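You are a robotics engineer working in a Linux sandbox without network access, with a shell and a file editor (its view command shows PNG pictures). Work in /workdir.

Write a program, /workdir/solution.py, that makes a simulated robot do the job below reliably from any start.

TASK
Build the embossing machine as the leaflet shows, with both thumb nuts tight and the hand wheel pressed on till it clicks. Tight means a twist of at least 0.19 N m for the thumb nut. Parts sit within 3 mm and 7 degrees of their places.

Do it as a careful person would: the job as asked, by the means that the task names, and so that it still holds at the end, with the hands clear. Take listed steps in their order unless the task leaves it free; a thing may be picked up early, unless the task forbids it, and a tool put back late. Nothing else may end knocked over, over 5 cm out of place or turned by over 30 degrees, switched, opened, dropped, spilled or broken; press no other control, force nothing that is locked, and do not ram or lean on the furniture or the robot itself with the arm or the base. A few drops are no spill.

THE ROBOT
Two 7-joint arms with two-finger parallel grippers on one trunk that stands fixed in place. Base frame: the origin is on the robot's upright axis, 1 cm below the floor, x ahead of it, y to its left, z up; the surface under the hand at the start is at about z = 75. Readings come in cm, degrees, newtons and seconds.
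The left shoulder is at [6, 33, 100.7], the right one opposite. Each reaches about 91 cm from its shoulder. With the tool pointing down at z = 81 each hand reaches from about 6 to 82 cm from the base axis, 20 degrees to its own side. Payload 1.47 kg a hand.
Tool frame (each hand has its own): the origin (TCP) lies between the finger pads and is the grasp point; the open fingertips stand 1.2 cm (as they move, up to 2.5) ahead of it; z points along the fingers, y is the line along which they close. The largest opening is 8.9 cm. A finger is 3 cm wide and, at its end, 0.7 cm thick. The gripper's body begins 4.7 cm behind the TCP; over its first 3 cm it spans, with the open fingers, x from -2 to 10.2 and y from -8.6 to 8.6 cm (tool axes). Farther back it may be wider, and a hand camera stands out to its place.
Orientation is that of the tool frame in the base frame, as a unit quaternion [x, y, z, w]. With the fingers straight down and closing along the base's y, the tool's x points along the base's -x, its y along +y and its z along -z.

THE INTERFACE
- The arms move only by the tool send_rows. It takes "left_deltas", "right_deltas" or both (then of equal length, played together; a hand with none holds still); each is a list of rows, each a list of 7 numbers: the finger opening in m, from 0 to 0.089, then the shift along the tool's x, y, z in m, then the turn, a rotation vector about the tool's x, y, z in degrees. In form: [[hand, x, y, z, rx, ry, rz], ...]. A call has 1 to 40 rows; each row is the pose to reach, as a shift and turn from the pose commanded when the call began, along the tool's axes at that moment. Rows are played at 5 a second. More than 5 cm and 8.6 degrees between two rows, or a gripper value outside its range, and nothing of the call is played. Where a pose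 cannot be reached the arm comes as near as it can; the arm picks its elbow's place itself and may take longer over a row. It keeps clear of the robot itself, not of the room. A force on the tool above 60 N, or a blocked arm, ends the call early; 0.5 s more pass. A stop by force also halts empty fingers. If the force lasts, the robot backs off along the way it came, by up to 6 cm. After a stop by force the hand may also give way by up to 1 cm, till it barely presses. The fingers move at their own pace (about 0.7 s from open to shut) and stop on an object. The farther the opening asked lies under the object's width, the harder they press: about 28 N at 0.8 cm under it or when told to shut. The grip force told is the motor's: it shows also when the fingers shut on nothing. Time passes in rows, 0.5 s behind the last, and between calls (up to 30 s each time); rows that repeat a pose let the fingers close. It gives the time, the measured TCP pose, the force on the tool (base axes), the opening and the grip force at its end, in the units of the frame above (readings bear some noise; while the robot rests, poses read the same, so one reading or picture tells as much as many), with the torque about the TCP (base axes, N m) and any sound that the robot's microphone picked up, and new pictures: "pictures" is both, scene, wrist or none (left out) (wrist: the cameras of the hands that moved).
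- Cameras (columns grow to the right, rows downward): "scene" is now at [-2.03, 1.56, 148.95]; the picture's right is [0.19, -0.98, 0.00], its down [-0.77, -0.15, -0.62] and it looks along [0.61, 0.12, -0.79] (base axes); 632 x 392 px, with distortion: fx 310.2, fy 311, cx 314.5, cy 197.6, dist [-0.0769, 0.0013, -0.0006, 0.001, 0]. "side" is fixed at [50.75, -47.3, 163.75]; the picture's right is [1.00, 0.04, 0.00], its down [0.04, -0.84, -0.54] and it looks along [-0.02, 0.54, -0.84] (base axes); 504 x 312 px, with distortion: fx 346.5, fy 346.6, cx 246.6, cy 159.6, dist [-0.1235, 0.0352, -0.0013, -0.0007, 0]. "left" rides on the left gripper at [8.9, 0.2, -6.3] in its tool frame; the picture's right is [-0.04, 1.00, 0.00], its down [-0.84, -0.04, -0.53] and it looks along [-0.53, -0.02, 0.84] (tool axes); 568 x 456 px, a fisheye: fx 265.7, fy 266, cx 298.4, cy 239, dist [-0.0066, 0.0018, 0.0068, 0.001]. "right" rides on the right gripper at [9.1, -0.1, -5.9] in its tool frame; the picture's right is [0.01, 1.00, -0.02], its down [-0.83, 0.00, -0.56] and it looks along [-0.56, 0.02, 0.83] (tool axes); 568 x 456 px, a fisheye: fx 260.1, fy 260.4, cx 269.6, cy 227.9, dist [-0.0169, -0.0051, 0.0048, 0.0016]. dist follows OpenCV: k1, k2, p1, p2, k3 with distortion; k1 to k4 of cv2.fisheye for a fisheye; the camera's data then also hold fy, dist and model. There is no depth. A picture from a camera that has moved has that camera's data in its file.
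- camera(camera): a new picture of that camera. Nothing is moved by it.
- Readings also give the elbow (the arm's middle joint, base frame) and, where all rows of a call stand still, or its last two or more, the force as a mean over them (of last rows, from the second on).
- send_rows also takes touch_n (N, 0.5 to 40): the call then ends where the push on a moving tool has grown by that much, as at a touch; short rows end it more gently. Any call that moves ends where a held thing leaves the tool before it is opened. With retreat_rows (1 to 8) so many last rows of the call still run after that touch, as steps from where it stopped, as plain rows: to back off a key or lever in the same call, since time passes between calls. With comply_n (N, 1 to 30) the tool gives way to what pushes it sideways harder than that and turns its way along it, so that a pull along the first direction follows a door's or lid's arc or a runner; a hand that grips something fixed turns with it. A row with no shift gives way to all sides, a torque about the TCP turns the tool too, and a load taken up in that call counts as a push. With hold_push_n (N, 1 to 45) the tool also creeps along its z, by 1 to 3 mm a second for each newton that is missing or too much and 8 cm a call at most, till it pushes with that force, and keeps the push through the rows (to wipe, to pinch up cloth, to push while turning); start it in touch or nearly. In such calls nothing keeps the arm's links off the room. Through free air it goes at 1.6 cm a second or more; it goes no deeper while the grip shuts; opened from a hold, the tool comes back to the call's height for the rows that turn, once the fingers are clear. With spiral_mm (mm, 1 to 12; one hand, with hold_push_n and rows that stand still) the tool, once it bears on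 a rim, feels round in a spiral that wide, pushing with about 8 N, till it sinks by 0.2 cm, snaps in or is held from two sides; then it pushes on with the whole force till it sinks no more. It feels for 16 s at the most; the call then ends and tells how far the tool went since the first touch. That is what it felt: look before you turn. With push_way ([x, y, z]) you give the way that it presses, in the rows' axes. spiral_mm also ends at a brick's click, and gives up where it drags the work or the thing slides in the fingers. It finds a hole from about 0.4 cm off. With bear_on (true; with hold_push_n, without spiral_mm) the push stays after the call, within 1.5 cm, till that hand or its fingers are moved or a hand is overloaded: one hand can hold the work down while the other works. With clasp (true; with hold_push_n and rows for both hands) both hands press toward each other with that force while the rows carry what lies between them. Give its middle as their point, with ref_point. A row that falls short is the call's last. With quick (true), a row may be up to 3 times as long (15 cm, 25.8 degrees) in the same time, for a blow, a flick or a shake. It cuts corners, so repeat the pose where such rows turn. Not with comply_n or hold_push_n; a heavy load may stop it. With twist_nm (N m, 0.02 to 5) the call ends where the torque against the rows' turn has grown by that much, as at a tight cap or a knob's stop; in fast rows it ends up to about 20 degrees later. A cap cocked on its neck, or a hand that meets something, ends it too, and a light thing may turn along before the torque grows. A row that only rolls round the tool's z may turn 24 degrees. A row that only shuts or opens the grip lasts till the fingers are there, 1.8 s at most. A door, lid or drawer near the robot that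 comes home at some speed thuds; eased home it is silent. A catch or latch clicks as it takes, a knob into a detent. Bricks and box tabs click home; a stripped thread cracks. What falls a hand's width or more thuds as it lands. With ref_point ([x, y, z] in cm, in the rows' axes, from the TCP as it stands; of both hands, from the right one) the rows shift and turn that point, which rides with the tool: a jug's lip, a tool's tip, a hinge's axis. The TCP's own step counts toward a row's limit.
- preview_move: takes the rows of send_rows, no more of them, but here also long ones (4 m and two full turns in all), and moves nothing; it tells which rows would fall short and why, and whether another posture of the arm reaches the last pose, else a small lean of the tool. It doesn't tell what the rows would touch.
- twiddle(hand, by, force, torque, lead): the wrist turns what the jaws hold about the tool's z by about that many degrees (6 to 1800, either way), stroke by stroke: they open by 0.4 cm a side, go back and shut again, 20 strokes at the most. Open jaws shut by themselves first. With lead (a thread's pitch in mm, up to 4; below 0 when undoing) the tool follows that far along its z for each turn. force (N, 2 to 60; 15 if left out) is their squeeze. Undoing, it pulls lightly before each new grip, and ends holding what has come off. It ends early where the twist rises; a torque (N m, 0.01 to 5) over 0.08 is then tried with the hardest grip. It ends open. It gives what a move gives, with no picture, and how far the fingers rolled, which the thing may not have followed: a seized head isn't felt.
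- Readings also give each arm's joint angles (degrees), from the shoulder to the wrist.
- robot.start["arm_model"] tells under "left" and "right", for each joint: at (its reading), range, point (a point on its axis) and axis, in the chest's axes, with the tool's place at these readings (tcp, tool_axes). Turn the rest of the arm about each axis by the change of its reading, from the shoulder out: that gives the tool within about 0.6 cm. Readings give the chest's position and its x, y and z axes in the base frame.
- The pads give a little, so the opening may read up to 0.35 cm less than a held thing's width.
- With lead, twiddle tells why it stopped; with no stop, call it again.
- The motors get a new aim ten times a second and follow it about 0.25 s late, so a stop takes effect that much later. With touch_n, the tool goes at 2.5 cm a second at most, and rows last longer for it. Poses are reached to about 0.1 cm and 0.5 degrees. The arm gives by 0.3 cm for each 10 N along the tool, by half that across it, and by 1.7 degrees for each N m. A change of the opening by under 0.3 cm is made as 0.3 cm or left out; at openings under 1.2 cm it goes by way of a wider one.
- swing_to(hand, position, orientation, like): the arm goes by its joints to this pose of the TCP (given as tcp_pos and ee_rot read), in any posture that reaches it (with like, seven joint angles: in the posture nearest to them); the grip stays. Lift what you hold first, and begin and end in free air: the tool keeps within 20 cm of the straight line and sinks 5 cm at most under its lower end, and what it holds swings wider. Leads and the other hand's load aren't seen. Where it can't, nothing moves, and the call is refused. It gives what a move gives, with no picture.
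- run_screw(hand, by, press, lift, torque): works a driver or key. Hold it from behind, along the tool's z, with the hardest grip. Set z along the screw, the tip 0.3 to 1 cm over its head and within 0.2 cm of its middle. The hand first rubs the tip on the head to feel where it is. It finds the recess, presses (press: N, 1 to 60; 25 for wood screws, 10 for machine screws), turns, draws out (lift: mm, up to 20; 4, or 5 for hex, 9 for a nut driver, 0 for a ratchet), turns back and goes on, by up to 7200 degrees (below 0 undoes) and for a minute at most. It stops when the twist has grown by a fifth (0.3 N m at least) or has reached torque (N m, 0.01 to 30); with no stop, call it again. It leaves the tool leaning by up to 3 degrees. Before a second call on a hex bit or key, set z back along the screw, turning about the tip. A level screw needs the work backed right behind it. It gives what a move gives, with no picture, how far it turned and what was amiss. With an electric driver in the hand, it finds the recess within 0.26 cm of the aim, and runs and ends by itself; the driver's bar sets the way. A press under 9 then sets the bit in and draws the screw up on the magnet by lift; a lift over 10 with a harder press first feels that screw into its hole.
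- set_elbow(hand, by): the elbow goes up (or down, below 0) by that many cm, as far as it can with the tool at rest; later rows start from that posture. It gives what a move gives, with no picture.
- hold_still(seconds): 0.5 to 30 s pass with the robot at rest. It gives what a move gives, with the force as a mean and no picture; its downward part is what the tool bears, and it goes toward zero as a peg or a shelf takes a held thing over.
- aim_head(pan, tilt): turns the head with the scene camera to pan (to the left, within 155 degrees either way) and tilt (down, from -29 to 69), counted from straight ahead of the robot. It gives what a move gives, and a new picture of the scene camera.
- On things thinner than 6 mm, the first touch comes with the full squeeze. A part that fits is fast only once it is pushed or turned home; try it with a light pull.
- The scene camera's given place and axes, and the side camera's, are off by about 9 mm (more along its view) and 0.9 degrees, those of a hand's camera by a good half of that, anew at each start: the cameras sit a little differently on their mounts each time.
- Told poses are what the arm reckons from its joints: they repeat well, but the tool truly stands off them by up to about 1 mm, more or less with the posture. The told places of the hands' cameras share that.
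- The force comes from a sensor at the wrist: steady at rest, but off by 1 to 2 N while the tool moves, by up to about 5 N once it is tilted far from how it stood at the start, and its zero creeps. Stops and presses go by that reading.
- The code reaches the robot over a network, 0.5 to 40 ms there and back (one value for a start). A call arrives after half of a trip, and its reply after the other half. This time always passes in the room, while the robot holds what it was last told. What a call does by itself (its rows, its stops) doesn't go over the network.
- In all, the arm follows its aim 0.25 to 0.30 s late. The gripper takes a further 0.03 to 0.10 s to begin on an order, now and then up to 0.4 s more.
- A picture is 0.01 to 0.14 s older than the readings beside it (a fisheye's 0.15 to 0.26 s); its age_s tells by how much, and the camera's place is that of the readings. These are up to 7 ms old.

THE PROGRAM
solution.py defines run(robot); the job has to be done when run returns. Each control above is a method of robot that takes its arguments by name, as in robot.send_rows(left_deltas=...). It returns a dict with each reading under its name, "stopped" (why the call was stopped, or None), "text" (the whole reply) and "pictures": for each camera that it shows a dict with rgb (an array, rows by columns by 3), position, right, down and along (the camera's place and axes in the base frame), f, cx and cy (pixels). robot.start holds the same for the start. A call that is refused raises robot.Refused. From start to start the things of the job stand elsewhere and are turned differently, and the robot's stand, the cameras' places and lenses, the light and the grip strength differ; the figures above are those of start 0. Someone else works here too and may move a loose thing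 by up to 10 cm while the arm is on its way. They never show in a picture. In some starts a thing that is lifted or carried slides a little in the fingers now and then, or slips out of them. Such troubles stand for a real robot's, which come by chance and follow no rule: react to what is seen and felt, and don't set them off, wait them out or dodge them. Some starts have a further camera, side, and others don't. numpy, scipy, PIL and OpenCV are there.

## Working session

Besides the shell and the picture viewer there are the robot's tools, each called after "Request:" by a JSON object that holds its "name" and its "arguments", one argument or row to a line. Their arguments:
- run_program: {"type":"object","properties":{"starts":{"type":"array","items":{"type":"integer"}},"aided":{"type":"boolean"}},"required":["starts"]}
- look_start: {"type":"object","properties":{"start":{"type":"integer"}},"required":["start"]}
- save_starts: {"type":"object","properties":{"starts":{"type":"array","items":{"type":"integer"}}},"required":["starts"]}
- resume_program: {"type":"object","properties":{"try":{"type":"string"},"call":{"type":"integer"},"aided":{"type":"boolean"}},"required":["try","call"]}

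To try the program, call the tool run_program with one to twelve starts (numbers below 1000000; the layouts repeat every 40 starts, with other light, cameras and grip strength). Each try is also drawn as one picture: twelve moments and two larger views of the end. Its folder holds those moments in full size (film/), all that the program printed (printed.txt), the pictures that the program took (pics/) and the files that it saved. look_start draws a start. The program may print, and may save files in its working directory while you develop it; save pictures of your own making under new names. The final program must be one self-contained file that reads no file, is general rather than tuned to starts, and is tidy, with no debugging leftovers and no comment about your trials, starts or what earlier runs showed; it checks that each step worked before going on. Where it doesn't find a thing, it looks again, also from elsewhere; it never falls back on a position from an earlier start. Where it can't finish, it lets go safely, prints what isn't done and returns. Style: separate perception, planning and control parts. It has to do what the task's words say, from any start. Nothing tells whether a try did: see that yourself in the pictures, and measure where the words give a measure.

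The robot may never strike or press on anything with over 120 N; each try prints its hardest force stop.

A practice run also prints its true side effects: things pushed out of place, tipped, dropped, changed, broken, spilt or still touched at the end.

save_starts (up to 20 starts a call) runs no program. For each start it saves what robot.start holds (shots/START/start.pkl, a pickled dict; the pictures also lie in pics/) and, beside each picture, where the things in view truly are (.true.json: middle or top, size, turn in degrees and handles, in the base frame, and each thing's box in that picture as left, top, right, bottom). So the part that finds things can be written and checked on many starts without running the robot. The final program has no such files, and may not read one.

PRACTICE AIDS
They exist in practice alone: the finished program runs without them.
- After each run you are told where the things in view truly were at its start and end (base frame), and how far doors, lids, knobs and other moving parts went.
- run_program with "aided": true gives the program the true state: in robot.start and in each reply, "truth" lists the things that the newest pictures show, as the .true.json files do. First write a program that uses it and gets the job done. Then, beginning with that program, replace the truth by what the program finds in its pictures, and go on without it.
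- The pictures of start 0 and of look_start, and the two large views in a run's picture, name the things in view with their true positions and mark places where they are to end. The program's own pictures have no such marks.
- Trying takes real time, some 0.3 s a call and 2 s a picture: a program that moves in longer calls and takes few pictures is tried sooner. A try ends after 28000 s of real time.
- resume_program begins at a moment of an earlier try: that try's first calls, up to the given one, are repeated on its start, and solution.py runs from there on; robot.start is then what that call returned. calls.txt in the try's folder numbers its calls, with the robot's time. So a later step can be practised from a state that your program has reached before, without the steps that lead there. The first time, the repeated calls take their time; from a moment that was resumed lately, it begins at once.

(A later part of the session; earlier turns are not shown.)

```bash
cd /workdir && cat src/f_plans.py
```

```text
# A seat lists the poses, in the frame's axes, in which a part sits right, and the offsets along its way in.
Seat = namedtuple("Seat", "name kind poses way")
# A grasp gives the tool's pose in the part's axes.
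Grasp = namedtuple("Grasp", "hold width cost")
Transfer = namedtuple("Transfer", "side grasp opening goal cost")

LOWER_AXIS, WHEEL_SEAT = 4.6, 8.65


def leaflet_seats(scale):
    """The seats of all parts, in the order of the leaflet."""
    def seat(name, kind, place, turns, *way):
        return Seat(name, kind, [shift(*scale * np.array(place)) @ spin for spin in turns], scale * np.array(way))

    def spins(axis, angles):
        return [turn(axis, angle) for angle in angles]

    # A roller's gear and a block's flange go down beside the upright, and only then up against it.
    seats, ends = [], (("gear", -1), ("wheel", 1))
    for kind, level, axis in (("long roller", "lower", LOWER_AXIS), ("short roller", "upper", LOWER_AXIS + JOURNAL + BLOCK_HEIGHT)):
        top = UPRIGHT_TOP - axis
        seats.append(seat(kind, kind, (0, 0, axis), spins("x", range(-60, 61, 15)),
                          (-0.35, 0, top + 2.2), (-0.35, 0, top + 0.85), (0.05, 0, top + 0.8)))
        seats += [seat(f"{level} bearing block at the {end} end", "block", (a * BLOCK_SEAT, 0, axis + JOURNAL / 2), spins("z", [90 - 90 * a]),
                       (-a * 0.2, 0, top + 0.3), (-a * 0.2, 0, top - 1.25), (a * 0.08, 0, top - 1.3)) for end, a in ends]
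    seats.append(seat("top bridge", "bridge", (0, 0, UPRIGHT_TOP), spins("z", (0, 180)), (0, 0, 2.6)))
    seats += [seat(f"thumb nut at the {end} end", "nut", (*a * STUD, UPRIGHT_TOP + BRIDGE_PLATE),
                   spins("z", range(0, 360, NUT_FLAT)), (0, 0, 2.0)) for end, a in ends]
    seats += [seat(f"{which} feed platform", "platform", (0, a * POCKET_Y, DECK), spins("z", (0, 180)),
                   (0, a * 1.2, 1.8), (0, 0, 1.2)) for which, a in (("rear", 1), ("front", -1))]
    return seats + [seat("hand wheel", "wheel", (WHEEL_SEAT, 0, LOWER_AXIS), [np.eye(4)], (2.6, 0, 0))]


def pinches(point, width, depths, leans, turns=(np.eye(4),), cost=0.0, aside=0.0):
    """Grasps that close on a point along y, from above or leaning about y, with the camera on either side.

    The fingertips pass the point by one of the depths, the first preferred; the pads' middle lies so far aside.
    """
    return [Grasp(shift(*point) @ spin @ turn("y", lean) @ shift(aside) @ turn("z", flip) @ TOOL_DOWN
                  @ shift(z=depth - finger_tip(width)), width, cost + 2 * abs(depth - depths[0]))
            for spin, lean, flip, depth in itertools.product(turns, leans, (0, 180), depths)]


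@lru_cache(None)
def seating_grasps(kind, scale):
    """The grasps in which a part can go into its seat."""
    leans, across = range(-40, 41, 10), [turn("z", 90)]
    if kind.endswith("roller"):
        return pinches((0, 0, 0), 2.6 * scale, (1.0, 0.6), range(-30, 31, 10), [turn("x", roll) for roll in range(-30, 31, 15)])
    if kind == "block":
        return [grasp for lean in (3, 8, 13) for grasp in pinches(
            (FLANGE_FACE * scale - 0.1, 0, 0.65 + 3 * np.sin(np.radians(lean))), 1.8 * scale, (0,), [-lean], aside=-1.5)]
    if kind == "bridge":
        return (pinches((0, 0, 1.9 * scale), 1.25 * scale, (0.9, 0.6, 0.3), leans)
                + pinches((0, 0, 1.9 * scale), 5.5 * scale, (0.9, 0.6, 0.3), leans, across, 1.0))
    if kind == "nut":
        return pinches((0, 0, 0.9 * scale), 2.5 * scale, (0.5,), [0], [turn("z", yaw) for yaw in range(0, 180, NUT_FLAT)])
    if kind == "platform":
        return pinches((0, 0, 3.3 * scale), 8.0 * scale, (0.9,), leans, across)
    return pinches((0.1 * scale, 0, 0), 5.2 * scale, (1.0,), range(10, 41, 10))


@lru_cache(None)
def moving_grasps(kind, scale):
    """The grasps in which a part can be put down elsewhere."""
    all_round, grasps = range(-180, 180, 15), list(seating_grasps(kind, scale))
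    if kind == "block":
        middle = (0, 0, 1.1 * scale)
        grasps += pinches(middle, 1.8 * scale, (0.5, 0.1, -0.3, -0.6), all_round)
        grasps += pinches(middle, 1.35 * scale, (0.5, 0.1, -0.3), all_round, [turn("z", 90)])
    if kind == "nut":
        grasps += pinches((0, 0, 0.75 * scale), 2.5 * scale, (0.3, 0.0, -0.3, -0.6), all_round,
                          [turn("z", yaw) for yaw in range(0, 180, NUT_FLAT)])
    if kind == "platform":
        grasps += pinches((0, 0, 3.8 * scale), 5.0 * scale, (1.2,), all_round, cost=0.5)
    return grasps


def way_out(part):
    """The poses through which a part leaves its place: up, and a wheel first off its peg."""
    if part.kind == "wheel" and abs(part.pose[2, 0]) < 0.3:
        return [shift(z=0.05) @ part.pose @ shift(3.3 * part.scale), shift(z=2) @ part.pose @ shift(3.3 * part.scale)]
    return [shift(z=2.5) @ part.pose]


def backed_off(tool, part):
    """The tool drawn back until its fingers are clear of the part."""
    return tool @ shift(z=-(5.0 if part.kind == "wheel" else 3.5))


def bracing(scale, distance):
    """The tool's pose, in the frame's axes, in which its shut fingertips stand so far from the lower gear's face."""
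    return (shift(-GEAR_FACE * scale - distance, 0, (LOWER_AXIS - 0.1) * scale) @ turn("y", -22) @ shift(-1.62)
            @ TOOL_DOWN @ shift(z=0.15 - finger_tip(SHUT)))


def resting_poses(part, spot, slant=0):
    """Poses in which the part can be let go at the spot; from a slant it falls onto its foot."""
    foot = turn("y", -WHEEL_REST) if part.kind == "wheel" else np.eye(4)
    slants = [turn(axis, sense * slant) for axis in "xy" for sense in (-1, 1)] if slant else [np.eye(4)]
    return [set_on(part, spot, turn("z", yaw) @ over @ foot)
            for yaw in range(0, SEARCHES[search_kind(part.kind)][4], 30) for over in slants]


def come_to_rest(part):
    """The pose that a part takes when it is let go as it stands."""
    if part.kind not in ("block", "nut", "platform", "bridge") or tilt(part.pose) < 5:
        return part.pose
    return set_on(part, np.r_[part.middle[:2], part.probes[:, 2].min()], turn("z", heading(part.pose)))


class Planner:
    """Chooses arms, grasps and places."""

    def __init__(self, world, reaches):
        self.world, self.reaches = world, reaches

    def room(self, tool, opening, obstacles):
        return clearance([hand_at(tool, opening)], obstacles, self.world.table, 1.0)

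    def picking(self, side, part, grasp):
        """What it costs to take the part in this grasp, and how wide the fingers open for it."""
        tool, obstacles = part.pose @ grasp.hold, self.world.things(but=part)
        way = [backed_off(tool, part), between(backed_off(tool, part), tool, 0.5), tool]
        best = np.inf, None
        for play, cost in ((1.4, 0.0), (0.7, 1.0)):
            opening = min(grasp.width + play, WIDE_OPEN)
            room = self.room(tool, opening, obstacles)
            if room > 0.1 and cost < best[0] and self.room(tool, opening, [part]) > 0.03:
                room = min(room, *(self.room(pose, opening, obstacles) for pose in way[:2]))
                if room > 0.1:
                    best = min(best, (cost + 10 * max(0.0, 0.3 - room), opening))
        if best[1] is None:
            return best
        return best[0] + self.reaches[side].posture(way + [pose @ grasp.hold for pose in way_out(part)])[1], best[1]

    def placing(self, side, part, grasp, way):
        """What it costs to bring the part along the way and let go at its end."""
        tools, obstacles = [pose @ grasp.hold for pose in way], self.world.things(but=part)
        opening = min(grasp.width + 0.7, WIDE_OPEN)
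        room = self.room(tools[-1], opening, obstacles)
        if room < 0.05:
            return np.inf
        tools.append(backed_off(tools[-1], part))
        room = min(room, self.room(tools[0], opening, obstacles), self.room(tools[-1], opening, obstacles))
        hidden = any(obstacle.blocks(part.at(way[0]).middle[None], carry(tools[0], CAMERA))[0] for obstacle in obstacles)
        return 6 * max(0.0, 0.5 - room) + 4 * hidden + self.reaches[side].posture(tools)[1] if room > 0.05 else np.inf

    def transfer(self, part, grasps, goals, offsets, patience=40):
        """The best arm, grasp and goal for bringing the part to one of the goals, by way of the offsets."""
        holds, options = np.array([grasp.hold for grasp in grasps]), []
        for side, reach in self.reaches.items():
            picks, places = part.pose @ holds, np.array(goals)[:, None] @ holds
            slack = np.minimum(reach.slack(picks), np.minimum(reach.slack(places), reach.slack(shift(*offsets[0]) @ places)))
            lean = np.degrees(np.arccos(np.clip(-picks[:, 2, 2], -1, 1))), np.degrees(np.arccos(np.clip(-places[..., 2, 2], -1, 1)))
            cost = (lean[0] / 20) ** 2 + (lean[1] / 15) ** 2 + [grasp.cost for grasp in grasps] + 1 / np.maximum(slack, 0.3)
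            fit = (slack > 0.4) & (np.maximum(*lean) < 62)
            options += [(cost[n, k], side, k, n) for n, k in zip(*np.nonzero(fit))]
        best, picking = None, {}
        for cost, side, k, n in sorted(options):
            if best and (cost > best.cost or patience <= 0):
                break
            if (side, k) not in picking:
                picking[side, k] = self.picking(side, part, grasps[k])
            effort, opening = picking[side, k]
            if np.isfinite(effort):
                patience -= 1
                effort += self.placing(side, part, grasps[k], [shift(*offset) @ goals[n] for offset in offsets] + [goals[n]])
                if np.isfinite(effort) and (best is None or cost + effort < best.cost):
                    best = Transfer(side, grasps[k], opening, n, cost + effort)
        return best

    def to_seat(self, part, seat, patience=40):
        frame = self.world.frame.pose
        return self.transfer(part, seating_grasps(part.kind, part.scale), [frame @ pose for pose in seat.poses],
                             seat.way @ frame[:3, :3].T, patience)

    def without(self, *parts):
        """A planner for the table as it would be without these loose parts."""
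        world = copy.copy(self.world)
        world.loose = [part for part in world.loose if part not in parts]
        return Planner(world, self.reaches)

    def free_spots(self, part, shunned=None):
        """Level places with room for the part: far from a shunned point, or else where both arms reach."""
        world, girth = self.world, part.scale * norm(part.shape.corners[:, :2], axis=1).max()
        places = grid(45, 1.5) + (55, 0, 0)
        places = places[world.inside_edge(places) > girth + 2.0]
        places[:, 2] = world.ground(places)
        ring = lathe("z", ((0, girth + 0.7),), sides=8)
        level = np.all([world.ground(places + offset) == places[:, 2] for offset in ring], axis=0)
        crowd = np.vstack([thing.probes for thing in world.things(but=part)])
        room = np.full(len(places), np.inf)
        for height in np.unique(places[:, 2]):
            here = places[:, 2] == height
            room[here] = KDTree(crowd[crowd[:, 2] > height + 0.3, :2]).query(places[here, :2])[0] - girth
        tools = np.array([shift(*place) @ shift(z=4) @ TOOL_DOWN for place in places])
        slacks = np.array([reach.slack(tools) for reach in self.reaches.values()])
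        merit = 2 * np.minimum(room, 3.0) + np.minimum(slacks.max(0), 3) - norm(places - part.middle, axis=1) / 15
        if shunned is None:
            merit += np.clip(slacks.min(0), -8, 3)
        else:
            merit += np.minimum(np.minimum(*(norm(places - point, axis=1) for point in (shunned, world.frame.middle))), 22)
        spots = []
        for k in np.argsort(-merit):
            if level[k] and room[k] > 0.8 and slacks[:, k].max() > -3 and all(norm(places[k] - spot) > 5 for spot in spots):
                spots.append(places[k])
        return spots[:8]

    def to_any(self, part, goals):
        """The best transfer after which the part looks as at one of the goals, with its goal."""
        goals = [goal @ same for goal in goals for same in symmetries(part.kind, part.scale)]
        plan = goals and self.transfer(part, moving_grasps(part.kind, part.scale), goals, [(0, 0, 2.0)])
        return (plan, goals[plan.goal]) if plan else None

    def to_better_place(self, part, seat):
        """A transfer to a free spot from which the part can be seated; failing that, to any spot."""
        spots, later = self.free_spots(part), self.without(part)
        for spot in spots:
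            onward = ranked((goal, -plan.cost) for goal in resting_poses(part, spot) if (plan := later.to_seat(part.at(goal), seat, 0)))
            if move := self.to_any(part, [goal for goal, merit in onward if merit > onward[0][1] - 1.5]):
                return move
        return self.to_spots(part, spots)

    def to_spots(self, part, spots):
        for slant, spot in itertools.product((0, 20), spots):
            if move := self.to_any(part, resting_poses(part, spot, slant)):
                return move
        return None

    def can_take(self, part):
        return self.transfer(part, moving_grasps(part.kind, part.scale), [part.pose], [(0, 0, 2.0)], 0) is not None

    def in_the_way(self, part):
        """A loose part that keeps the hands from this one and can be taken out of the way."""
        near = sorted((other for other in self.world.loose if other is not part), key=lambda other: other.distance(part.probes).min())[:4]
        for others in itertools.chain(itertools.combinations(near, 1), itertools.combinations(near, 2)):
            if self.without(*others).can_take(part):
                for other in others:
                    if self.to_spots(other, self.free_spots(other, part.middle)):
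                        return other
        return None

    def aside(self, side, part, hold, width):
        """A pose in which the arm can put down the part that it holds."""
        for spot in self.free_spots(part):
            goals = [goal @ same for goal in resting_poses(part, spot) for same in symmetries(part.kind, part.scale)]
            goal, merit = ranked((goal, -self.placing(side, part, Grasp(hold, width, 0.0), [shift(z=2.0) @ goal, goal])) for goal in goals)[0]
            if np.isfinite(merit):
                return goal
        return None

    # ----- where the frame stands

    def station_cost(self, poses, seats):
        """How badly the arms reach the seats with the frame at each of the poses."""
        world, cost = self.world, np.zeros(len(poses))
        for seat in seats:
            place = seat.poses[0][:3, 3]
            hand = shift(*place) @ shift(z=max(seat.way[0, 2], 3.0) + 3.0)
            leans = {"platform": turn("x", -10 * np.sign(place[1])), "wheel": turn("y", 25)}
            tools = poses @ hand @ leans.get(seat.kind, np.eye(4)) @ TOOL_DOWN
            short = {side: np.maximum(0, 2.0 - reach.slack(tools)) for side, reach in self.reaches.items()}
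            owner = "left" if seat.kind in ROLLER_BOARD_KINDS else "right"
            cost += 3 * np.minimum(*short.values()) + 0.6 * np.minimum(short[owner], 10.0 if seat.kind == "platform" else 2.0)
            if seat.kind == "wheel":
                cost += 3 * short["right"] + 3 * np.maximum(0, 2.0 - self.reaches["left"].slack(poses @ shift(z=3) @ bracing(world.scale, 0)))
                crowd = np.vstack([thing.probes for thing in [world.leaflet] + world.boards])
                tall = KDTree(crowd[crowd[:, 2] > world.table + 1.7, :2])
                cost += 2 * np.maximum(0, 7.0 - tall.query((poses @ shift(*place + seat.way[0]))[:, :2, 3])[0])
        return cost

    def station(self, due, later):
        """A better pose to which the frame can slide, so that the arms reach the seats; None if it stands well."""
        world, frame = self.world, self.world.frame
        yaws = range(-130, 131, 10) if world.built else range(-60, 61, 5)
        moves = np.array([(0, 0, 0), *itertools.product(range(-20, 9), range(-16, 17), yaws)], float)
        poses = np.array([shift(x, y) @ frame.pose @ turn("z", yaw) for x, y, yaw in moves])
        half, corners = frame.scale * frame.shape.high[:2], frame.scale * frame.shape.solids[0]
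        margin = world.inside_edge(corners @ poses[:, :3, :3].swapaxes(1, 2) + poses[:, None, :3, 3]).min(1)
        cost = self.station_cost(poses, due) + 0.3 * self.station_cost(poses, later) + 0.8 * np.maximum(0, 1.0 - margin)
        for part in world.loose:
            cost += np.maximum(0, 3.5 + part.radius - (abs((inv(poses) @ np.r_[part.middle, 1])[:, :2]) - half).max(1))
        cost += norm(moves[:, :2], axis=1) / 20 + abs(moves[:, 2]) / 60
        crowd = np.vstack([thing.probes for thing in [world.leaflet] + world.boards + world.loose])
        crowd = crowd[(crowd[:, 2] < world.table + 6) & (norm(crowd - frame.middle, axis=1) < 40)]

        def room(pose):
            return min((abs(carry(inv(pose), crowd)[:, :2]) - half).max(1).min(), world.inside_edge(carry(pose, corners)).min() + 4)

        for k in np.argsort(cost):
            if cost[k] > cost[0] - 1.0:
                break
            if margin[k] > -1.5 and room(poses[k]) > 1.0 and all(
                    room(between(frame.pose, poses[k], share)) > min(0.6, room(frame.pose) - 0.1) for share in np.linspace(0.1, 0.9, 9)):
                return poses[k]
        return None

    def frame_slide(self, goal):
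        """The transfer that slides the frame to the goal: by the bridge's handle once that is fast, else by an upright."""
        world, scale, leans = self.world, self.world.scale, range(-40, 41, 10)
        kinds = [part.kind for part in world.built.values()]
        if "nut" in kinds:
            world = copy.copy(world)
            world.frame, world.built = world.machine, {}
            grasps = pinches((0, 0, (UPRIGHT_TOP + 1.9) * scale), 1.25 * scale, (0.9, 0.6, 0.3), leans)
        else:
            grasps = [grasp for a in (-1, 1) for grasp in
                      pinches(scale * np.array([a * STUD[0], -a * 0.9, 9.0]), 0.8 * scale, (0.9, 0.5), leans, [turn("z", 90)])
                      + pinches(scale * np.array([a * STUD[0], 0, 9.5]), 5.2 * scale, (1.5,), leans, cost=1.0)]
        return Planner(world, self.reaches).transfer(world.frame, grasps, [goal], [(0, 0, 0)])
```

```bash
cd /workdir && cat src/g_arm.py src/h_bench.py
```

```text
# =====================================================================================================
# Control: the arms
# =====================================================================================================

class Trouble(Exception):
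    """A step did not go as it should."""


class Link:
    """The robot's controls, keeping the latest readings."""

    def __init__(self, robot):
        self.robot, self.reply, self.clicked = robot, robot.start, False

    def call(self, control, **arguments):
        try:
            reply = getattr(self.robot, control)(**arguments)
        except self.robot.Refused as refusal:
            raise Trouble(f"{control} was refused: {refusal}") from refusal
        if "left_tcp_pos" in reply:
            self.reply = reply
        self.clicked |= any(sound in str(reply.get("heard")) for sound in ("snap", "click"))
        return reply


class Arm:
    """One arm with its gripper and camera."""

    def __init__(self, link, side):
        self.link, self.side = link, side
        chest = shift(*link.reply["chest position"])
        chest[:3, :3] = np.array(link.reply["chest axes"]).T
        self.reach = Reach(link.robot.start["arm_model"][side], chest)
        self.grip = min(self.opening, WIDE_OPEN)
        self.mount_error = np.eye(4)
        self.load, self.load_width = None, 0.0

    def reading(self, name):
        return np.array(self.link.reply[f"{self.side}_{name}"], float)

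    @property
    def pose(self):
        pose = shift(*self.reading("tcp_pos"))
        pose[:3, :3] = Rotation.from_quat(self.reading("ee_rot")).as_matrix()
        return pose

    @property
    def joints(self):
        return self.reading("joint angles")

    @property
    def opening(self):
        return float(self.reading("grip_width"))

    @property
    def force(self):
        return self.reading("mean force" if f"{self.side}_mean force" in self.link.reply else "contact_force")

    @property
    def held(self):
        """The load, which is kept in the tool's axes, at its place in the room."""
        return self.load.at(self.pose @ self.load.pose)

    def roll_left(self, sense):
        """How far the wrist can still roll about the tool's z, forward (1) or back (-1)."""
        return self.reach.limits[6, 1] - 18 - sense * self.reach.roll_sense * self.joints[6]

    def twist(self, count):
        """Some readings of the torque against a forward roll."""
        readings = [self.reading("ft_torque")]
        while len(readings) < count:
            self.link.call("hold_still", seconds=0.5)
            readings.append(self.reading("ft_torque"))
        return -np.array(readings) @ self.pose[:3, 2]

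    def rows(self, poses):
        steps = [to_step(inv(self.pose) @ pose) for pose in poses]
        return [[min(self.grip / 100, 0.089), *(step[:3] / 100).tolist(), *step[3:].tolist()] for step in steps]

    def send(self, poses, **options):
        return self.link.call("send_rows", **{f"{self.side}_deltas": self.rows(poses)}, **options)

    def follow(self, way, pace=3.0, spin=8.0, rest=0, **options):
        """Moves through the poses, at most so many cm and degrees a row, and rests for some rows."""
        poses = [self.pose]
        for goal in way:
            start, (distance, angle) = poses[-1], gap(poses[-1], goal)
            count = int(max(distance / pace, angle / spin)) + 1
            poses += [between(start, goal, (k + 1) / count) for k in range(count)]
        poses = poses[1:] + poses[-1:] * rest
        for first in range(0, len(poses), 40):
            distance, angle = gap(self.pose, poses[first])
            if distance > 4.9 or angle > max(spin, 8.0) + 0.5:
                break
            if self.send(poses[first:first + 40], **options)["stopped"]:
                break
        return self.link.reply

    def move(self, pose, **options):
        return self.follow([pose], **options)

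    def roll(self, angle, spin, wait=0, **options):
        """Rolls about the tool's z by at most so many degrees a row, after waiting for some rows."""
        angles = np.r_[np.zeros(wait), np.linspace(0, angle, int(np.ceil(abs(angle) / spin)) + 1)[1:], angle]
        return self.send([self.pose @ turn("z", angle) for angle in angles], **options)

        self.grip = float(np.clip(opening, 0.0, WIDE_OPEN))
        return self.send([self.pose] * 2)

    def swing(self, pose, posture):
        return self.link.call("swing_to", hand=self.side, position=pose[:3, 3].tolist(), like=posture.tolist(),
                              orientation=Rotation.from_matrix(pose[:3, :3]).as_quat().tolist())

    def travel(self, pose, posture, room, lowest):
        """Goes through free air to the pose, and arrives in about that posture."""
        reply = self.follow(plan_way(self.reach, self.pose, self.joints, pose, posture, room, lowest), rest=2)
        distance, angle = gap(self.pose, pose)
        if not reply["stopped"] and (distance > 0.5 or angle > 2 or abs(self.joints - posture)[[2, 6]].max() > 15):
            reply = self.swing(pose, posture)
        distance, angle = gap(self.pose, pose)
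        if reply["stopped"] or distance > 1 or angle > 4:
            raise Trouble(f"the {self.side} arm did not arrive: {reply['stopped'] or 'it fell short'}")

    def look(self):
        picture = self.link.call("camera", camera=self.side)["pictures"][self.side]
        view = View(picture, self.pose, self.opening, self.mount_error)
        view.riders += [self.held] if self.load else []
        return view


# =====================================================================================================
# Control: moving about the table and looking at it
# =====================================================================================================

TOLD_TABLE = 74.5
KIT = {"bridge": 1, "short roller": 2, "platform": 2, "wheel": 1, "block": 4, "nut": 2}


class Bench:
    """Both arms at the table, with what is known of it. One arm works while the other waits aside."""

    def __init__(self, robot):
        self.link = Link(robot)
        self.arms = {side: Arm(self.link, side) for side in ("left", "right")}
        self.world, self.parked = None, set()

    def other(self, arm):
        return self.arms["left" if arm.side == "right" else "right"]

    def nearest_arm(self, point):
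        return min(self.arms.values(), key=lambda arm: norm(point - arm.reach.shoulder))

    def room(self, arm, headroom=0.0):
        """The clearance of the hand and its load, as a function of its pose."""
        other, opening = self.other(arm), max(arm.grip, arm.opening)
        things = [hand_at(other.pose, other.opening)] + (self.world.things() if self.world else [])
        floor = headroom + (self.world.table if self.world else TOLD_TABLE)
        loads = [arm.load] if arm.load else []
        return lambda pose: clearance([hand_at(pose, opening)] + [load.at(pose @ load.pose) for load in loads], things, floor)

    def travel(self, arm, poses, headroom=0.0):
        """Goes to the first of the poses, in a posture from which the others can be reached."""
        posture, strain = arm.reach.posture(poses)
        if not np.isfinite(strain):
            posture, strain = arm.reach.posture(poses[:1])
        if not np.isfinite(strain):
            raise Trouble(f"the {arm.side} arm does not reach")
        arm.travel(poses[0], posture, self.room(arm, headroom), (self.world.table if self.world else TOLD_TABLE) + 10)

    def park(self, arm):
        if arm not in self.parked:
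            place = np.array([32, 42 * np.sign(arm.reach.shoulder[1]), 104])
            yaw = arm.reach.bearing(place) + 180 - arm.reach.roll_sense * np.clip(arm.joints[6], -120, 120)
            self.travel(arm, [shift(*place) @ turn("z", yaw) @ TOOL_DOWN], 0 if self.world else 13)
            self.parked.add(arm)

    def go(self, arm, poses, headroom=0.0):
        self.park(self.other(arm))
        self.parked.discard(arm)
        self.travel(arm, poses, headroom)

    def views_of(self, arm, target, distances, slant, headroom=4.0, earlier=()):
        """Pictures of the target from different sides, one for each distance."""
        views = []
        for distance in distances:
            plan = plan_view(arm.reach, arm.joints, target, self.room(arm, headroom), distance,
                             [view.eye for view in list(earlier) + views], slant)
            if plan:
                self.go(arm, plan[:1], headroom)
                views.append(arm.look())
        if not views:
            raise Trouble(f"the {arm.side} hand finds no place to look from")
        return views

    def scene_view(self, pan, tilt_down):
        return View(self.link.call("aim_head", pan=float(pan), tilt=float(tilt_down))["pictures"]["scene"])

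    def survey(self):
        """Finds the frame, the leaflet, the boards and the parts."""
        for arm in self.arms.values():
            self.park(arm)
        for pan in (0, 25, -25):
            scene = self.scene_view(pan, 47)
            frame, merit = find_frame_roughly(scene, TOLD_TABLE)
            if merit > FRAME_SEEN:
                break
        else:
            raise Trouble("the frame is not to be seen")
        # Until the leaflet is found, the hands keep off the room behind the frame.
        world = self.world = World(frame, Body("leaflet", shift(23) @ shift(*frame.pose[:3, 3]) @ turn("z", -90)))
        frame_views = self.calibrate_hands()
        for pan in np.degrees(np.arctan2(*world.frame.pose[1::-1, 3])) + np.array([0, 12, -12]):
            scene = self.scene_view(pan, 47)
            align_scene(scene, world.frame)
            boards, merit = find_boards(scene, world.frame)
            if merit > 0.25:
                break
        else:
            raise Trouble("the boards with the parts are not to be seen")
        world.leaflet = find_leaflet([scene] + frame_views, world.frame)[0]
        world.boards, world.edge = boards, find_table_edge(scene, boards + [world.frame])
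        for n, board in reversed(list(enumerate(boards))):
            views = self.views_of(self.nearest_arm(board.middle), board.pose[:3, 3], (24, 24, 24), 18, 6.0)
            world.boards[n] = refit_board(board, views, [world.frame])
            for kind in KIT:
                if (kind in ROLLER_BOARD_KINDS) == (board.kind == "roller board"):
                    self.register(kind, views, board.pose[:3, 3], 9 if kind == "short roller" else 20)

    def calibrate_hands(self):
        """Looks at the frame with both hands, which tells its place, the kit's scale and the cameras' mounts."""
        world, views_by_hand = self.world, []
        for arm in self.arms.values():
            views = []
            for distance, arm.grip in ((26, WIDE_OPEN), (18, 4.0), (22, WIDE_OPEN)):
                placed = bool(views or views_by_hand)
                views += self.views_of(arm, world.frame.pose[:3, 3] + (0, 0, 4), [distance], 30, 6 if placed else 12, views)
                if not placed:
                    world.frame = self.frame_in(views)
            mount_error = mount_from_pads(views)
            for view in views:
                view.correct(mount_error)
            views_by_hand.append(views)
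        frame, support = calibrate(self.frame_in(views_by_hand[0]), views_by_hand)
        if support < 0.55:
            raise Trouble("the frame could not be measured")
        world.frame, world.table = frame, frame.pose[2, 3]
        for arm, views in zip(self.arms.values(), views_by_hand):
            arm.mount_error = views[0].mount_error
        return sum(views_by_hand, [])

    def frame_in(self, views):
        guesses = spun("frame", self.world.frame.pose[:3, 3], 1.0, range(-180, 0, 5))
        return best_few(sweep(guesses, views, grid(12, 0.5, (-1.5, -0.5, 0.5)), 0.7))[0]

    def missing(self, kind):
        kind = search_kind(kind)
        return KIT[kind] - sum(search_kind(part.kind) == kind for part in self.world.loose + self.world.fitted)

    def register(self, kind, views, centre, extent):
        """Takes note of the missing parts of a kind that the views show round the centre."""
        world, count = self.world, self.missing(kind)
        found = [body for body, merit in find_parts(search_kind(kind), count, views, centre, extent, world)[:count]
                 if merit > PART_SEEN]
        if kind.endswith("roller") and found and not any(part.kind == "long roller" for part in world.things()):
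            longest, merit = ranked((roller, shaft_end_merit(roller, views, world.things())) for roller in found)[0]
            if merit > 0.2 or len(found) == count:
                found[found.index(longest)] = Body("long roller", longest.pose, longest.scale)
        world.loose += found

    def search(self, kind, places):
        """Looks for a part round the places, then round the boards and the frame, until one is known."""
        world = self.world
        boards = world.boards if kind in ROLLER_BOARD_KINDS else world.boards[::-1]
        places = list(places) + [thing.pose[:3, 3] for thing in (boards[0], world.frame, boards[1])]
        places += [place + offset for place in places[:2] for offset in box((-9, 9), (-11, 11), (0,))]
        for place in places:
            if any(part.kind == kind for part in world.loose):
                return
            place = np.r_[place[:2], world.table]
            arm = self.nearest_arm(place)
            arm.grip = WIDE_OPEN
            self.register(kind, self.views_of(arm, place, (22, 22, 22), 25, 6.0), place, 15)
        if not any(part.kind == kind for part in world.loose):
            raise Trouble(f"no {kind} is to be seen")
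```

```bash
cd /workdir && ls runs | tail -30 && ls dev && ls runs/020_start9 | head -30 && cat runs/020_start9/printed.txt | head; ls runs/*.png 2>/dev/null | tail
```

```text
010_start15
011_start0
011_start10
011_start11
011_start12
011_start13
011_start14
011_start17
011_start2
011_start3
011_start4
011_start5
011_start7
012_start17
012_start2
013_start2
014_start2
015_start2
016_start2
017_start2
018_start2
019_start2
020_start16
020_start18
020_start19
020_start6
020_start8
020_start9
021_start8
022_start18
ba.py
base.py
build.sh
cal2.pkl
cal3.pkl
cal4.pkl
cal5.pkl
cal_006_start20.pkl
dims.py
ed.py
errs.py
ex1.py
ex2.py
fake.py
fit1.py
fit2.py
fit3.py
fit4.py
go.sh
i_job_old.py
last.sh
lint.py
log.py
m.png
m2.png
mont.py
moved.py
ov.py
p1.py
p2.py
param.py
resume.sh
show.py
t1.py
t2.py
t3.py
t4.py
t5.py
t6.py
t7.py
tab.py
util.py
viz.py
worlds
calls.txt
film
film.png
log.txt
pics
printed.txt
solution.py
state_103.pkl
state_120.pkl
state_125.pkl
state_144.pkl
state_155.pkl
state_191.pkl
state_196.pkl
state_232.pkl
state_237.pkl
state_256.pkl
state_261.pkl
state_278.pkl
state_351.pkl
state_369.pkl
state_37.pkl
state_442.pkl
state_459.pkl
state_464.pkl
state_482.pkl
state_487.pkl
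state_521.pkl
state_69.pkl
state_80.pkl
Not done: []
```

View /workdir/start0/pics/000_scene.png

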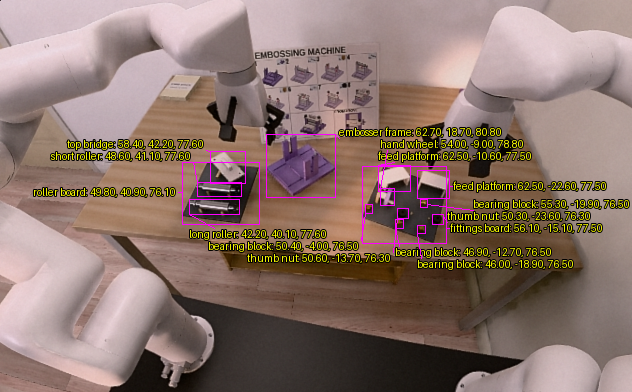

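```bash
cd /workdir && for r in 020_start9 020_start8; do echo == $r; grep -E ">> (stroke|tighten|TROUBLE|=====.*nut|lower)" runs/$r/log.txt | awk '/thumb nut at the gear end call/{f=1} f' | head -42 | sed 's/  */ /g' | cut -c1-170; done
```

```text
== 020_start9
>> ===== thumb nut at the gear end call 261 cpu 57
>> ===== thumb nut at the gear end hover call 278 cpu 59
>> lower (0, 0) [-0.04 -0.04 0.76]
>> stroke [-0.07 -0.02 0.64] [ -4.1 136.8] 2.64 False
>> stroke [ 0.03 -0.07 0.55] [ -8. 138.4] 2.64 False
>> stroke [-0.01 -0.05 0.46] [-10.5 139.1] 2.64 False
>> stroke [ 0. -0.05 0.37] [-12. 138.9] 2.64 False
>> stroke [-0.03 -0.07 0.29] [-12.8 138.8] 2.64 False
>> stroke [ 0. -0.07 0.21] [-13.6 138.9] 2.64 False
>> stroke [-0.03 -0.06 0.11] [-13.7 139.1] 2.64 False
>> stroke [-0.07 -0.03 0.04] [-14. 139.3] 2.64 False
>> stroke [-0.04 -0.09 0.01] [-1.9 74.2] 2.64 True
>> tighten [ 0.01 0.01 0.01 0.39 -0.31 9.22] [-0.19 -0.13] [-0.01 -0.08 0. ] [-0.15 -1.03 0.63] 2.64 hand): the torque gr
>> tighten [ 0. 0. -0. 0. -0. 1.6] [-0.1 0.11] [-0. -0.13 0. ] [ 0.18 -0.51 0.39] 2.64 and): the torque gre
>> ===== thumb nut at the wheel end call 351 cpu 59
>> ===== thumb nut at the wheel end hover call 369 cpu 60
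>> lower (0, 0) [0.06 0.02 0.78]
>> stroke [-0. 0.03 0.7 ] [ -1.2 137.9] 2.72 False
>> stroke [0.05 0. 0.61] [ -5.8 137.8] 2.72 False
>> stroke [ 0.06 -0.04 0.52] [-10.4 138.4] 2.72 False
>> stroke [0.03 0.02 0.44] [-13.4 138.9] 2.72 False
>> stroke [ 0.02 -0. 0.36] [-15.1 139. ] 2.72 False
>> stroke [ 0.1 -0.07 0.27] [-16.2 139. ] 2.72 False
>> stroke [0.04 0.01 0.16] [-16.8 139. ] 2.72 False
>> stroke [ 0.08 -0.02 0.09] [-17.3 139.4] 2.68 False
>> stroke [ 0.02 -0.05 0.02] [-11.4 107.2] 2.64 True
>> tighten [-0.01 0.01 0.02 -0.19 -0.14 9.42] [-0.16 -0.03] [ 0.04 -0.08 0. ] [-0.85 -0.24 0.27] 2.64 hand): the torque gr
>> tighten [-0. -0. 0.01 0.12 -0.23 0.92] [-0.22 -0.13] [ 0.09 -0.1 -0.01] [ 0.22 -0.37 0.42] 2.64 and): the torque gre
>> lower (0, 0) [-0.02 0.06 0.13]
>> lower (0, 0) [-0.05 -0.08 0.16]
== 020_start8
>> ===== thumb nut at the gear end call 226 cpu 52
>> TROUBLE the nut is not where it was
>> ===== thumb nut at the gear end call 233 cpu 53
>> TROUBLE the nut is not where it was
>> ===== thumb nut at the gear end call 253 cpu 55
>> ===== thumb nut at the gear end hover call 294 cpu 60
>> lower (0, 0) [-0.04 0.12 1.08]
>> lower (0.1, 0) [0.13 0.06 0.65]
>> stroke [0.09 0.05 0.64] [-36.5 144.3] 2.55 False
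>> stroke [0.17 0.1 0.62] [-33.1 141.7] 2.61 False
>> stroke [0.15 0.1 0.6 ] [-29.1 140.9] 2.61 False
>> stroke [0.14 0.11 0.59] [-26.7 141.2] 2.55 False
>> stroke [0.2 0.11 0.57] [-25.4 140.9] 2.55 False
>> TROUBLE the thumb nut at the gear end does not tighten
>> ===== thumb nut at the gear end call 326 cpu 61
>> TROUBLE the frame is not to be seen
>> ===== thumb nut at the gear end call 346 cpu 65
>> TROUBLE the left arm did not arrive: stopped in row 13 (left hand): the force on the tool passed its limit at 82 N (the readings are from after the stop); the commande
```

```bash
cd /workdir && cat dev/ex2.py; for r in 021_start8 022_start18; do echo == $r; grep -E ">>" runs/$r/log.txt | sed 's/  */ /g' | cut -c1-190 | head -40; done
```

```text
def run(robot):
    link = Link(robot); arms = {s: Arm(link, s) for s in ('left', 'right')}
    T = list(robot.start['truth'])
    z = min(t['foot_top_z'][0] for t in T)
    for a in arms.values(): _TAG[0] = a.side; a.view_of(robot.start['pictures'][a.side])
    obstacles = []
    def room(pose): return clearance([hand_at(pose, 8.9)], obstacles, z + 13)
    def park(a):
        p = np.array([32, 42 * np.sign(a.reach.shoulder[1]), 104])
        pose = shift(*p) @ turn('z', a.reach.bearing(p) + 180 - a.reach.roll_sense * np.clip(a.joints[6], -120, 120)) @ TOOL_DOWN
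        q, c = a.reach.posture([pose]); note('park', q, c); a.travel(pose, q, room)
    for a in arms.values(): park(a)
    for pan in (np.clip(robot.start['head pan, tilt'][0], -15, 15),):
        r = link.call('aim_head', pan=float(pan), tilt=47.); _TAG[0] = 'scene'; View(r['pictures']['scene']); T += r['truth']
    T = {t['name']: t for t in T}; print(list(T))
    c = lambda n: np.array(T[n]['centre'][:2] + [z])
    F = c('embosser frame') if 'embosser frame' in T else (c('short roller') + c('hand wheel')) / 2 + [4, 0, 0]
    B = {'left': c('short roller') + [1.5, 0, 0], 'right': c('fittings board') if 'fittings board' in T else c('hand wheel') + [3.5, -5.5, 0]}
    obstacles += [Body('x', shift(*F), shape=Shape([box((-8, 8), (-8, 8), (0, 13))], 1.)), Body('leaflet', shift(max(F[0] + 23, 84), F[1], z) @ turn('z', -90))]
    def room(pose): return clearance([hand_at(pose, 8.9)], obstacles, z + 6)
    for a in arms.values():
        for target, dist, slant, grips in ((F + [0, 0, 4], 22, 30, (8.9, 4, 8.9)), (B[a.side], 24, 18, (8.9, 8.9, 8.9))):
            eyes = []
            for g in grips:
                t0 = _time.process_time()
                plan = plan_view(a.reach, a.joints, target, room, dist, eyes, slant)
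                if plan is None: print('no view', target); continue
                pose, q = plan
                a.grip = g; t1 = _time.process_time()
                try: a.travel(pose, q, room)
                except Trouble as e: print(e)
                note('plan', q, 'fk', to_step(inv(a.pose) @ a.reach.poses(a.joints)[0]), 'miss', to_step(inv(pose) @ a.pose), round(t1 - t0, 2), round(_time.process_time() - t1, 2))
                eyes.append(a.look().eye)
        park(a)
== 021_start8
>> lower (0, 0) [-0.07 0.16 1.06]
>> lower (0.1, 0) [0.14 0.05 0.65]
>> [([60.6, 4.1, 85.4], 107.0, 0), ([57.4, 8.6, 86.2], 160.0, 0), ([60.5, 4.1, 80.2], -73.0, 0)]
>> regrip 3.0 [([60.6, 4.1, 85.4], 107.0, 0), ([57.4, 8.6, 86.2], 160.0, 0), ([60.5, 4.1, 80.2], -73.0, 0)]
>> [-3.3 -1.1 3. ] [-0.09 -0.06 0. ] [0.2 0.08 0.61] False 
>> [-3.3 0.6 3.9] [-0.12 -0.01 0.02] [0.09 0.07 0.62] False [([60.6, 4.1, 85.4], 107.0, 0), ([57.5, 8.7, 86.1], 28.0, 0), ([60.5, 4.1, 80.2], -73.0, 0)]
>> [-0.5 2.7 1.7] [-0.06 0.03 0.02] [-0.01 0.08 0.62] False 
>> [1. 2.7 2.5] [0.18 0.16 0.01] [0.04 0.15 0.6 ] False [([60.6, 4.0, 85.4], 107.0, 0), ([57.4, 8.6, 86.1], -104.0, 0), ([60.5, 4.1, 80.2], -73.0, 0)]
>> regrip 3.0 [([60.7, 4.1, 85.4], 106.0, 0), ([57.5, 8.7, 86.1], -104.0, 0), ([60.6, 4.1, 80.2], -74.0, 0)]
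>> [-0.4 -1.4 3.8] [-0.04 0.11 0.03] [0.06 0.17 0.6 ] False 
>> [ 0.1 -0.4 2.6] [-0.04 0. 0. ] [0.07 0.18 0.59] False [([60.7, 4.1, 85.4], 106.0, 0), ([57.5, 8.7, 86.1], 124.0, 0), ([60.6, 4.1, 80.2], -74.0, 0)]
>> [ 0. -0.3 3.5] [-0.08 0.04 0.02] [0.09 0.17 0.59] False 
>> [0.1 0.1 3.3] [-0.01 0.02 0.02] [0.08 0.14 0.59] False [([60.7, 4.1, 85.4], 106.0, 0), ([57.5, 8.7, 86.0], -8.0, 0), ([60.6, 4.1, 80.2], -74.0, 0)]
>> regrip 10.0 [([60.6, 4.0, 85.4], 107.0, 0), ([57.5, 8.6, 86.0], -8.0, 0), ([60.5, 4.1, 80.2], -73.0, 0)]
>> [-3.7 -3. 9.9] [-0.07 0.17 0.03] [0.17 0.12 0.58] False 
>> [-3.7 -1.3 9.4] [-0.1 0.09 0.01] [0.07 0.17 0.58] False [([60.7, 4.1, 85.4], 106.0, 0), ([57.5, 8.7, 86.0], -139.0, 0), ([60.6, 4.1, 80.2], -74.0, 0)]
>> [-3.2 -1.2 9.2] [-0.17 0.17 -0.01] [0.02 0.21 0.58] False 
>> [-3.4 -0.3 10.1] [-0.04 0.21 0.03] [-0. 0.26 0.57] False [([60.7, 4.1, 85.4], 106.0, 0), ([57.6, 8.7, 86.0], 89.0, 0), ([60.6, 4.1, 80.2], -74.0, 0)]
>> regrip 10.0 [([60.7, 4.1, 85.4], 106.0, 0), ([57.6, 8.7, 86.0], 90.0, 0), ([60.6, 4.2, 80.2], -74.0, 0)]
>> [-2.9 -3.9 9.9] [-0.12 0.16 0.02] [-0.01 0.29 0.57] False 
>> [-2.4 -2.3 10. ] [-0.11 -0.08 0.03] [-0.03 0.36 0.57] False [([60.7, 4.2, 85.4], 106.0, 0), ([57.6, 8.8, 85.9], -42.0, 0), ([60.6, 4.2, 80.2], -74.0, 0)]
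>> [-2.2 -1.7 9.9] [-0.13 -0.01 0.02] [-0.04 0.37 0.56] False 
>> [-2.2 -2. 10.1] [-0.07 -0.04 0. ] [-0.06 0.37 0.56] False [([60.7, 4.2, 85.4], 106.0, 0), ([57.6, 8.8, 85.9], -174.0, 0), ([60.6, 4.2, 80.2], -74.0, 0)]
== 022_start18
>> [([60.7, 5.3, 79.1], -93.0, 0)]
>> 3.0 0.2 [ 0.01 15.91] [-0.7 -0.3 2.6] 0.03 False [([60.7, 5.3, 79.1], -93.0, 0)]
>> 10.0 0.2 [ 0.01 15.88] [-4.5 -2.6 9.9] 0.04 False [([60.7, 5.3, 79.1], -93.0, 0)]
>> 20.0 0.2 [-0. 15.61] [-9.9 -7.4 20.2] 0.06 False [([60.7, 5.3, 79.1], -93.0, 0)]
>> 30.0 0.2 [ 0.02 15.93] [-13.7 -10.3 29.4] 0.02 False [([60.7, 5.3, 79.1], -93.0, 0)]
```

```bash
cd /workdir && cat dev/go.sh dev/base.py dev/ov.py dev/errs.py; sed -n 1,40p dev/util.py
```

```text
#!/bin/bash
# dev/go.sh script [args]: run a dev script on top of src
export OMP_NUM_THREADS=1 OPENBLAS_NUM_THREADS=1; cd /workdir; s=$1; shift; t=/tmp/go_$$.py
cat src/[a-j]_*.py dev/viz.py $s > $t; python $t "$@"; r=$?; cp $t /tmp/go_last.py; rm $t; exit $r
import numpy as np, cv2, pickle, time
from scipy.spatial.transform import Rotation as Rot

def rz(d): return Rot.from_euler('z', d, degrees=True).as_matrix()
def ry(d): return Rot.from_euler('y', d, degrees=True).as_matrix()
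def rx(d): return Rot.from_euler('x', d, degrees=True).as_matrix()
DOWN = np.diag([-1., 1., -1.])

class Cam:
    def __init__(s, p):
        s.p = np.array(p['position'], float)
        R = np.array([p['right'], p['down'], p['along']], float).T
        u, _, vt = np.linalg.svd(R); s.R = u @ vt
        s.f = np.array([p['f'], p.get('fy', p['f'])]); s.c = np.array([p['cx'], p['cy']])
        s.k = np.array(p['dist'], float); s.fish = p['model'] == 'fisheye'
        s.rgb = p.get('rgb')
    def proj(s, X):
        q = (np.asarray(X, float) - s.p) @ s.R
        if s.fish:
            r = np.hypot(q[..., 0], q[..., 1]) + 1e-12
            t = np.arctan2(r, q[..., 2]); t2 = t * t
            td = t * (1 + t2 * (s.k[0] + t2 * (s.k[1] + t2 * (s.k[2] + t2 * s.k[3]))))
            return q[..., :2] * (td / r)[..., None] * s.f + s.c
        x, y = q[..., 0] / q[..., 2], q[..., 1] / q[..., 2]; r2 = x * x + y * y
        k1, k2, p1, p2, k3 = s.k
        g = 1 + r2 * (k1 + r2 * (k2 + r2 * k3))
        return np.stack([x * g + 2 * p1 * x * y + p2 * (r2 + 2 * x * x), y * g + p1 * (r2 + 2 * y * y) + 2 * p2 * x * y], -1) * s.f + s.c
    def ray(s, uv):
        m = (np.asarray(uv, float) - s.c) / s.f
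        if s.fish:
            td = np.linalg.norm(m, axis=-1) + 1e-12; t = td.copy()
            for _ in range(8):
                t2 = t * t
                t = t - (t * (1 + t2 * (s.k[0] + t2 * (s.k[1] + t2 * (s.k[2] + t2 * s.k[3])))) - td) / (1 + t2 * (3*s.k[0] + t2 * (5*s.k[1] + t2 * (7*s.k[2] + t2 * 9*s.k[3]))))
            q = np.concatenate([m * (np.sin(t) / td)[..., None], np.cos(t)[..., None]], -1)
        else:
            K = np.array([[s.f[0], 0, s.c[0]], [0, s.f[1], s.c[1]], [0, 0, 1]])
            u = cv2.undistortPoints(np.asarray(uv, float).reshape(-1, 1, 2), K, s.k).reshape(m.shape)
            q = np.concatenate([u, np.ones(u.shape[:-1] + (1,))], -1); q /= np.linalg.norm(q, axis=-1, keepdims=True)
        return q @ s.R.T
    def hit(s, uv, z):
        d = s.ray(uv); return s.p + d * ((z - s.p[2]) / d[..., 2])[..., None]

class Arm:
    def __init__(s, robot, name):
        s.r, s.n = robot, name
        s.read(robot.start); s.p, s.R = s.mp.copy(), s.mR.copy(); s.g = min(8.9, s.w)
    def read(s, o):
        s.o = o; n = s.n
        s.mp = np.array(o[n + '_tcp_pos'], float); s.mR = Rot.from_quat(o[n + '_ee_rot']).as_matrix()
        s.F = np.array(o[n + '_contact_force']); s.w = o[n + '_grip_width']
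    def rows(s, poses):
        return [[g / 100] + list(s.R.T @ (p - s.p) / 100) + list(Rot.from_matrix(s.R.T @ R).as_rotvec(degrees=True)) for p, R, g in poses]
    def go(s, p=None, R=None, g=None, step=3., rstep=8., hold=0, **kw):
        p = s.p if p is None else np.array(p, float); R = s.R if R is None else R; g = s.g if g is None else g
        rv = Rot.from_matrix(s.R.T @ R).as_rotvec()
        n = int(max(1, np.ceil(np.linalg.norm(p - s.p) / step), np.ceil(np.degrees(np.linalg.norm(rv)) / rstep)))
        poses = [(s.p + (p - s.p) * i / n, s.R @ Rot.from_rotvec(rv * i / n).as_matrix(), g) for i in range(1, n + 1)]
        poses += [poses[-1]] * hold
        while poses:
            part, poses = poses[:40], poses[40:]
            o = s.r.send_rows(**{s.n + '_deltas': s.rows(part)}, **kw)
            s.read(o); s.p, s.R, s.g = part[-1]
            if o['stopped']:
                print('STOP', o['stopped']); s.p, s.R = s.mp.copy(), s.mR.copy(); break
        return o
    def shot(s):
        o = s.r.camera(camera=s.n); return o
# dev/go.sh dev/ov.py run idx [cols size]: logged views with the state known at the next view drawn in
R=records(sys.argv[1]); idx=eval(sys.argv[2]); cols=int(sys.argv[3]) if len(sys.argv)>3 else 3; size=int(sys.argv[4]) if len(sys.argv)>4 else 560; ims=[]
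for i in idx:
    v=mkview(R[i]); st=R[i]['state']; bs=[]
    if st:
        w=unpack(st); bs=w.things()
        if v.tool is not None and st['arms'][v.tag]['load']: l=Body(*st['arms'][v.tag]['load']); bs=[l.at(v.tool@l.pose)]+bs
    im=np.ascontiguousarray(draw(v,bs,size,focus='all',dots=len(sys.argv)<6)[size//10:-size//10]); cv2.putText(im,str(i),(5,20),0,.7,(0,255,0),2); ims.append(im)
save(tile(ims,cols))
import re,sys,numpy as np,glob
np.set_printoptions(precision=2,suppress=True,sign=' ',floatmode='fixed')
v=lambda s:np.array(s.split(),float)
for run in sys.argv[2:]:
    L=[l[3:].strip() for l in open(f'/workdir/runs/{run}/log.txt') if l.startswith('>>')]; tot=np.zeros(6); out=None
    for l in L+['===== end']:
        b=re.findall(r'\[([^\]]*)\]',l)
        if l.startswith('sight') and len(b)>1: S=v(b[1]); tot=np.zeros(6)
        if l.startswith('load'): tot+=v(b[0]); Lo=v(b[1]) if len(b)>1 else np.full(3,9.); ls=l.split()[1]; ly=l.split('yaw')[-1].split()[0][:5]
        if l.startswith('frame') and len(b)>1: F=v(b[1]); fs=l.split()[1]; fy=l.split('yaw')[-1].split()[0]
        if l.startswith('=====') and out:
            if re.search(sys.argv[1],out): print(out.replace(' 0.',' .').replace('-0.','-.'),'n',n,last)
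            out=None
        if 'hover' in l: out=f"{run[9:]} {l[6:].split(' hover')[0][:14]:14} pick{S[:2]} slid{tot[:3]} {ls} load{Lo} {ly} F{F[:2]} {fy} {fs}"; n=0; last=''
        if l.startswith(('lower','slide on')): n+=1; last=l[l.index('('):l.index(')')+1]
exec(open('/workdir/dev/base.py').read())
import json,glob
from PIL import Image
def load(f):
    p=json.load(open(f[:-4]+'.json')); p['rgb']=np.array(Image.open(f).convert('RGB')); return Cam(p)
def samp(c,X,interp=cv2.INTER_CUBIC):
    uv=c.proj(X).astype(np.float32); return cv2.remap(c.rgb,uv[...,0],uv[...,1],interp)
def tile(ims,cols):
    h=max(i.shape[0] for i in ims);w=max(i.shape[1] for i in ims)
    W=np.zeros((h*((len(ims)+cols-1)//cols),w*cols,3),np.uint8)
    for k,i in enumerate(ims): W[h*(k//cols):h*(k//cols)+i.shape[0],w*(k%cols):w*(k%cols)+i.shape[1]]=i
    return W
def save(a,f='/workdir/dev/m.png'): Image.fromarray(a).save(f)
import copy
def corrected(c,x):
    d=copy.copy(c); d.p=c.p+c.R@x[:3]; d.R=c.R@Rot.from_rotvec(np.radians(x[3:6])).as_matrix(); return d
def ortho(c,O,R,s,axes,fix,ra,rb,ppc=40,gain=1.,grid=1.):
    a=np.arange(ra[0],ra[1],1/ppc); b=np.arange(rb[1],rb[0],-1/ppc)
    A,B=np.meshgrid(a,b); L=np.full(A.shape+(3,),float(fix)); L[...,axes[0]]=A; L[...,axes[1]]=B
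    im=samp(c,np.array(O)+s*L@R.T); im=(255*(im/255.)**(1/gain)).astype(np.uint8)
    ov=im.copy()
    for v in np.arange(np.ceil(ra[0]/grid)*grid,ra[1],grid):
        x=int(round((v-ra[0])*ppc)); cv2.line(ov,(x,0),(x,9999),(0,255,0),1); cv2.putText(im,'%g'%v,(x+1,10),0,.35,(255,255,0)); cv2.putText(ov,'%g'%v,(x+1,10),0,.35,(255,255,0))
    for v in np.arange(np.ceil(rb[0]/grid)*grid,rb[1],grid):
        y=int(round((rb[1]-v)*ppc)); cv2.line(ov,(0,y),(9999,y),(0,255,0),1); cv2.putText(im,'%g'%v,(1,y-1),0,.35,(255,255,0)); cv2.putText(ov,'%g'%v,(1,y-1),0,.35,(255,255,0))
    return cv2.addWeighted(im,.75,ov,.25,0)
def truth(s):
    th={}
    for f in glob.glob(f'/workdir/shots/{s}/pics/*.true.json'):
        for t in json.load(open(f))['things']: th[(t['name'],tuple(t['centre']))]=t
    return list(th.values())
```

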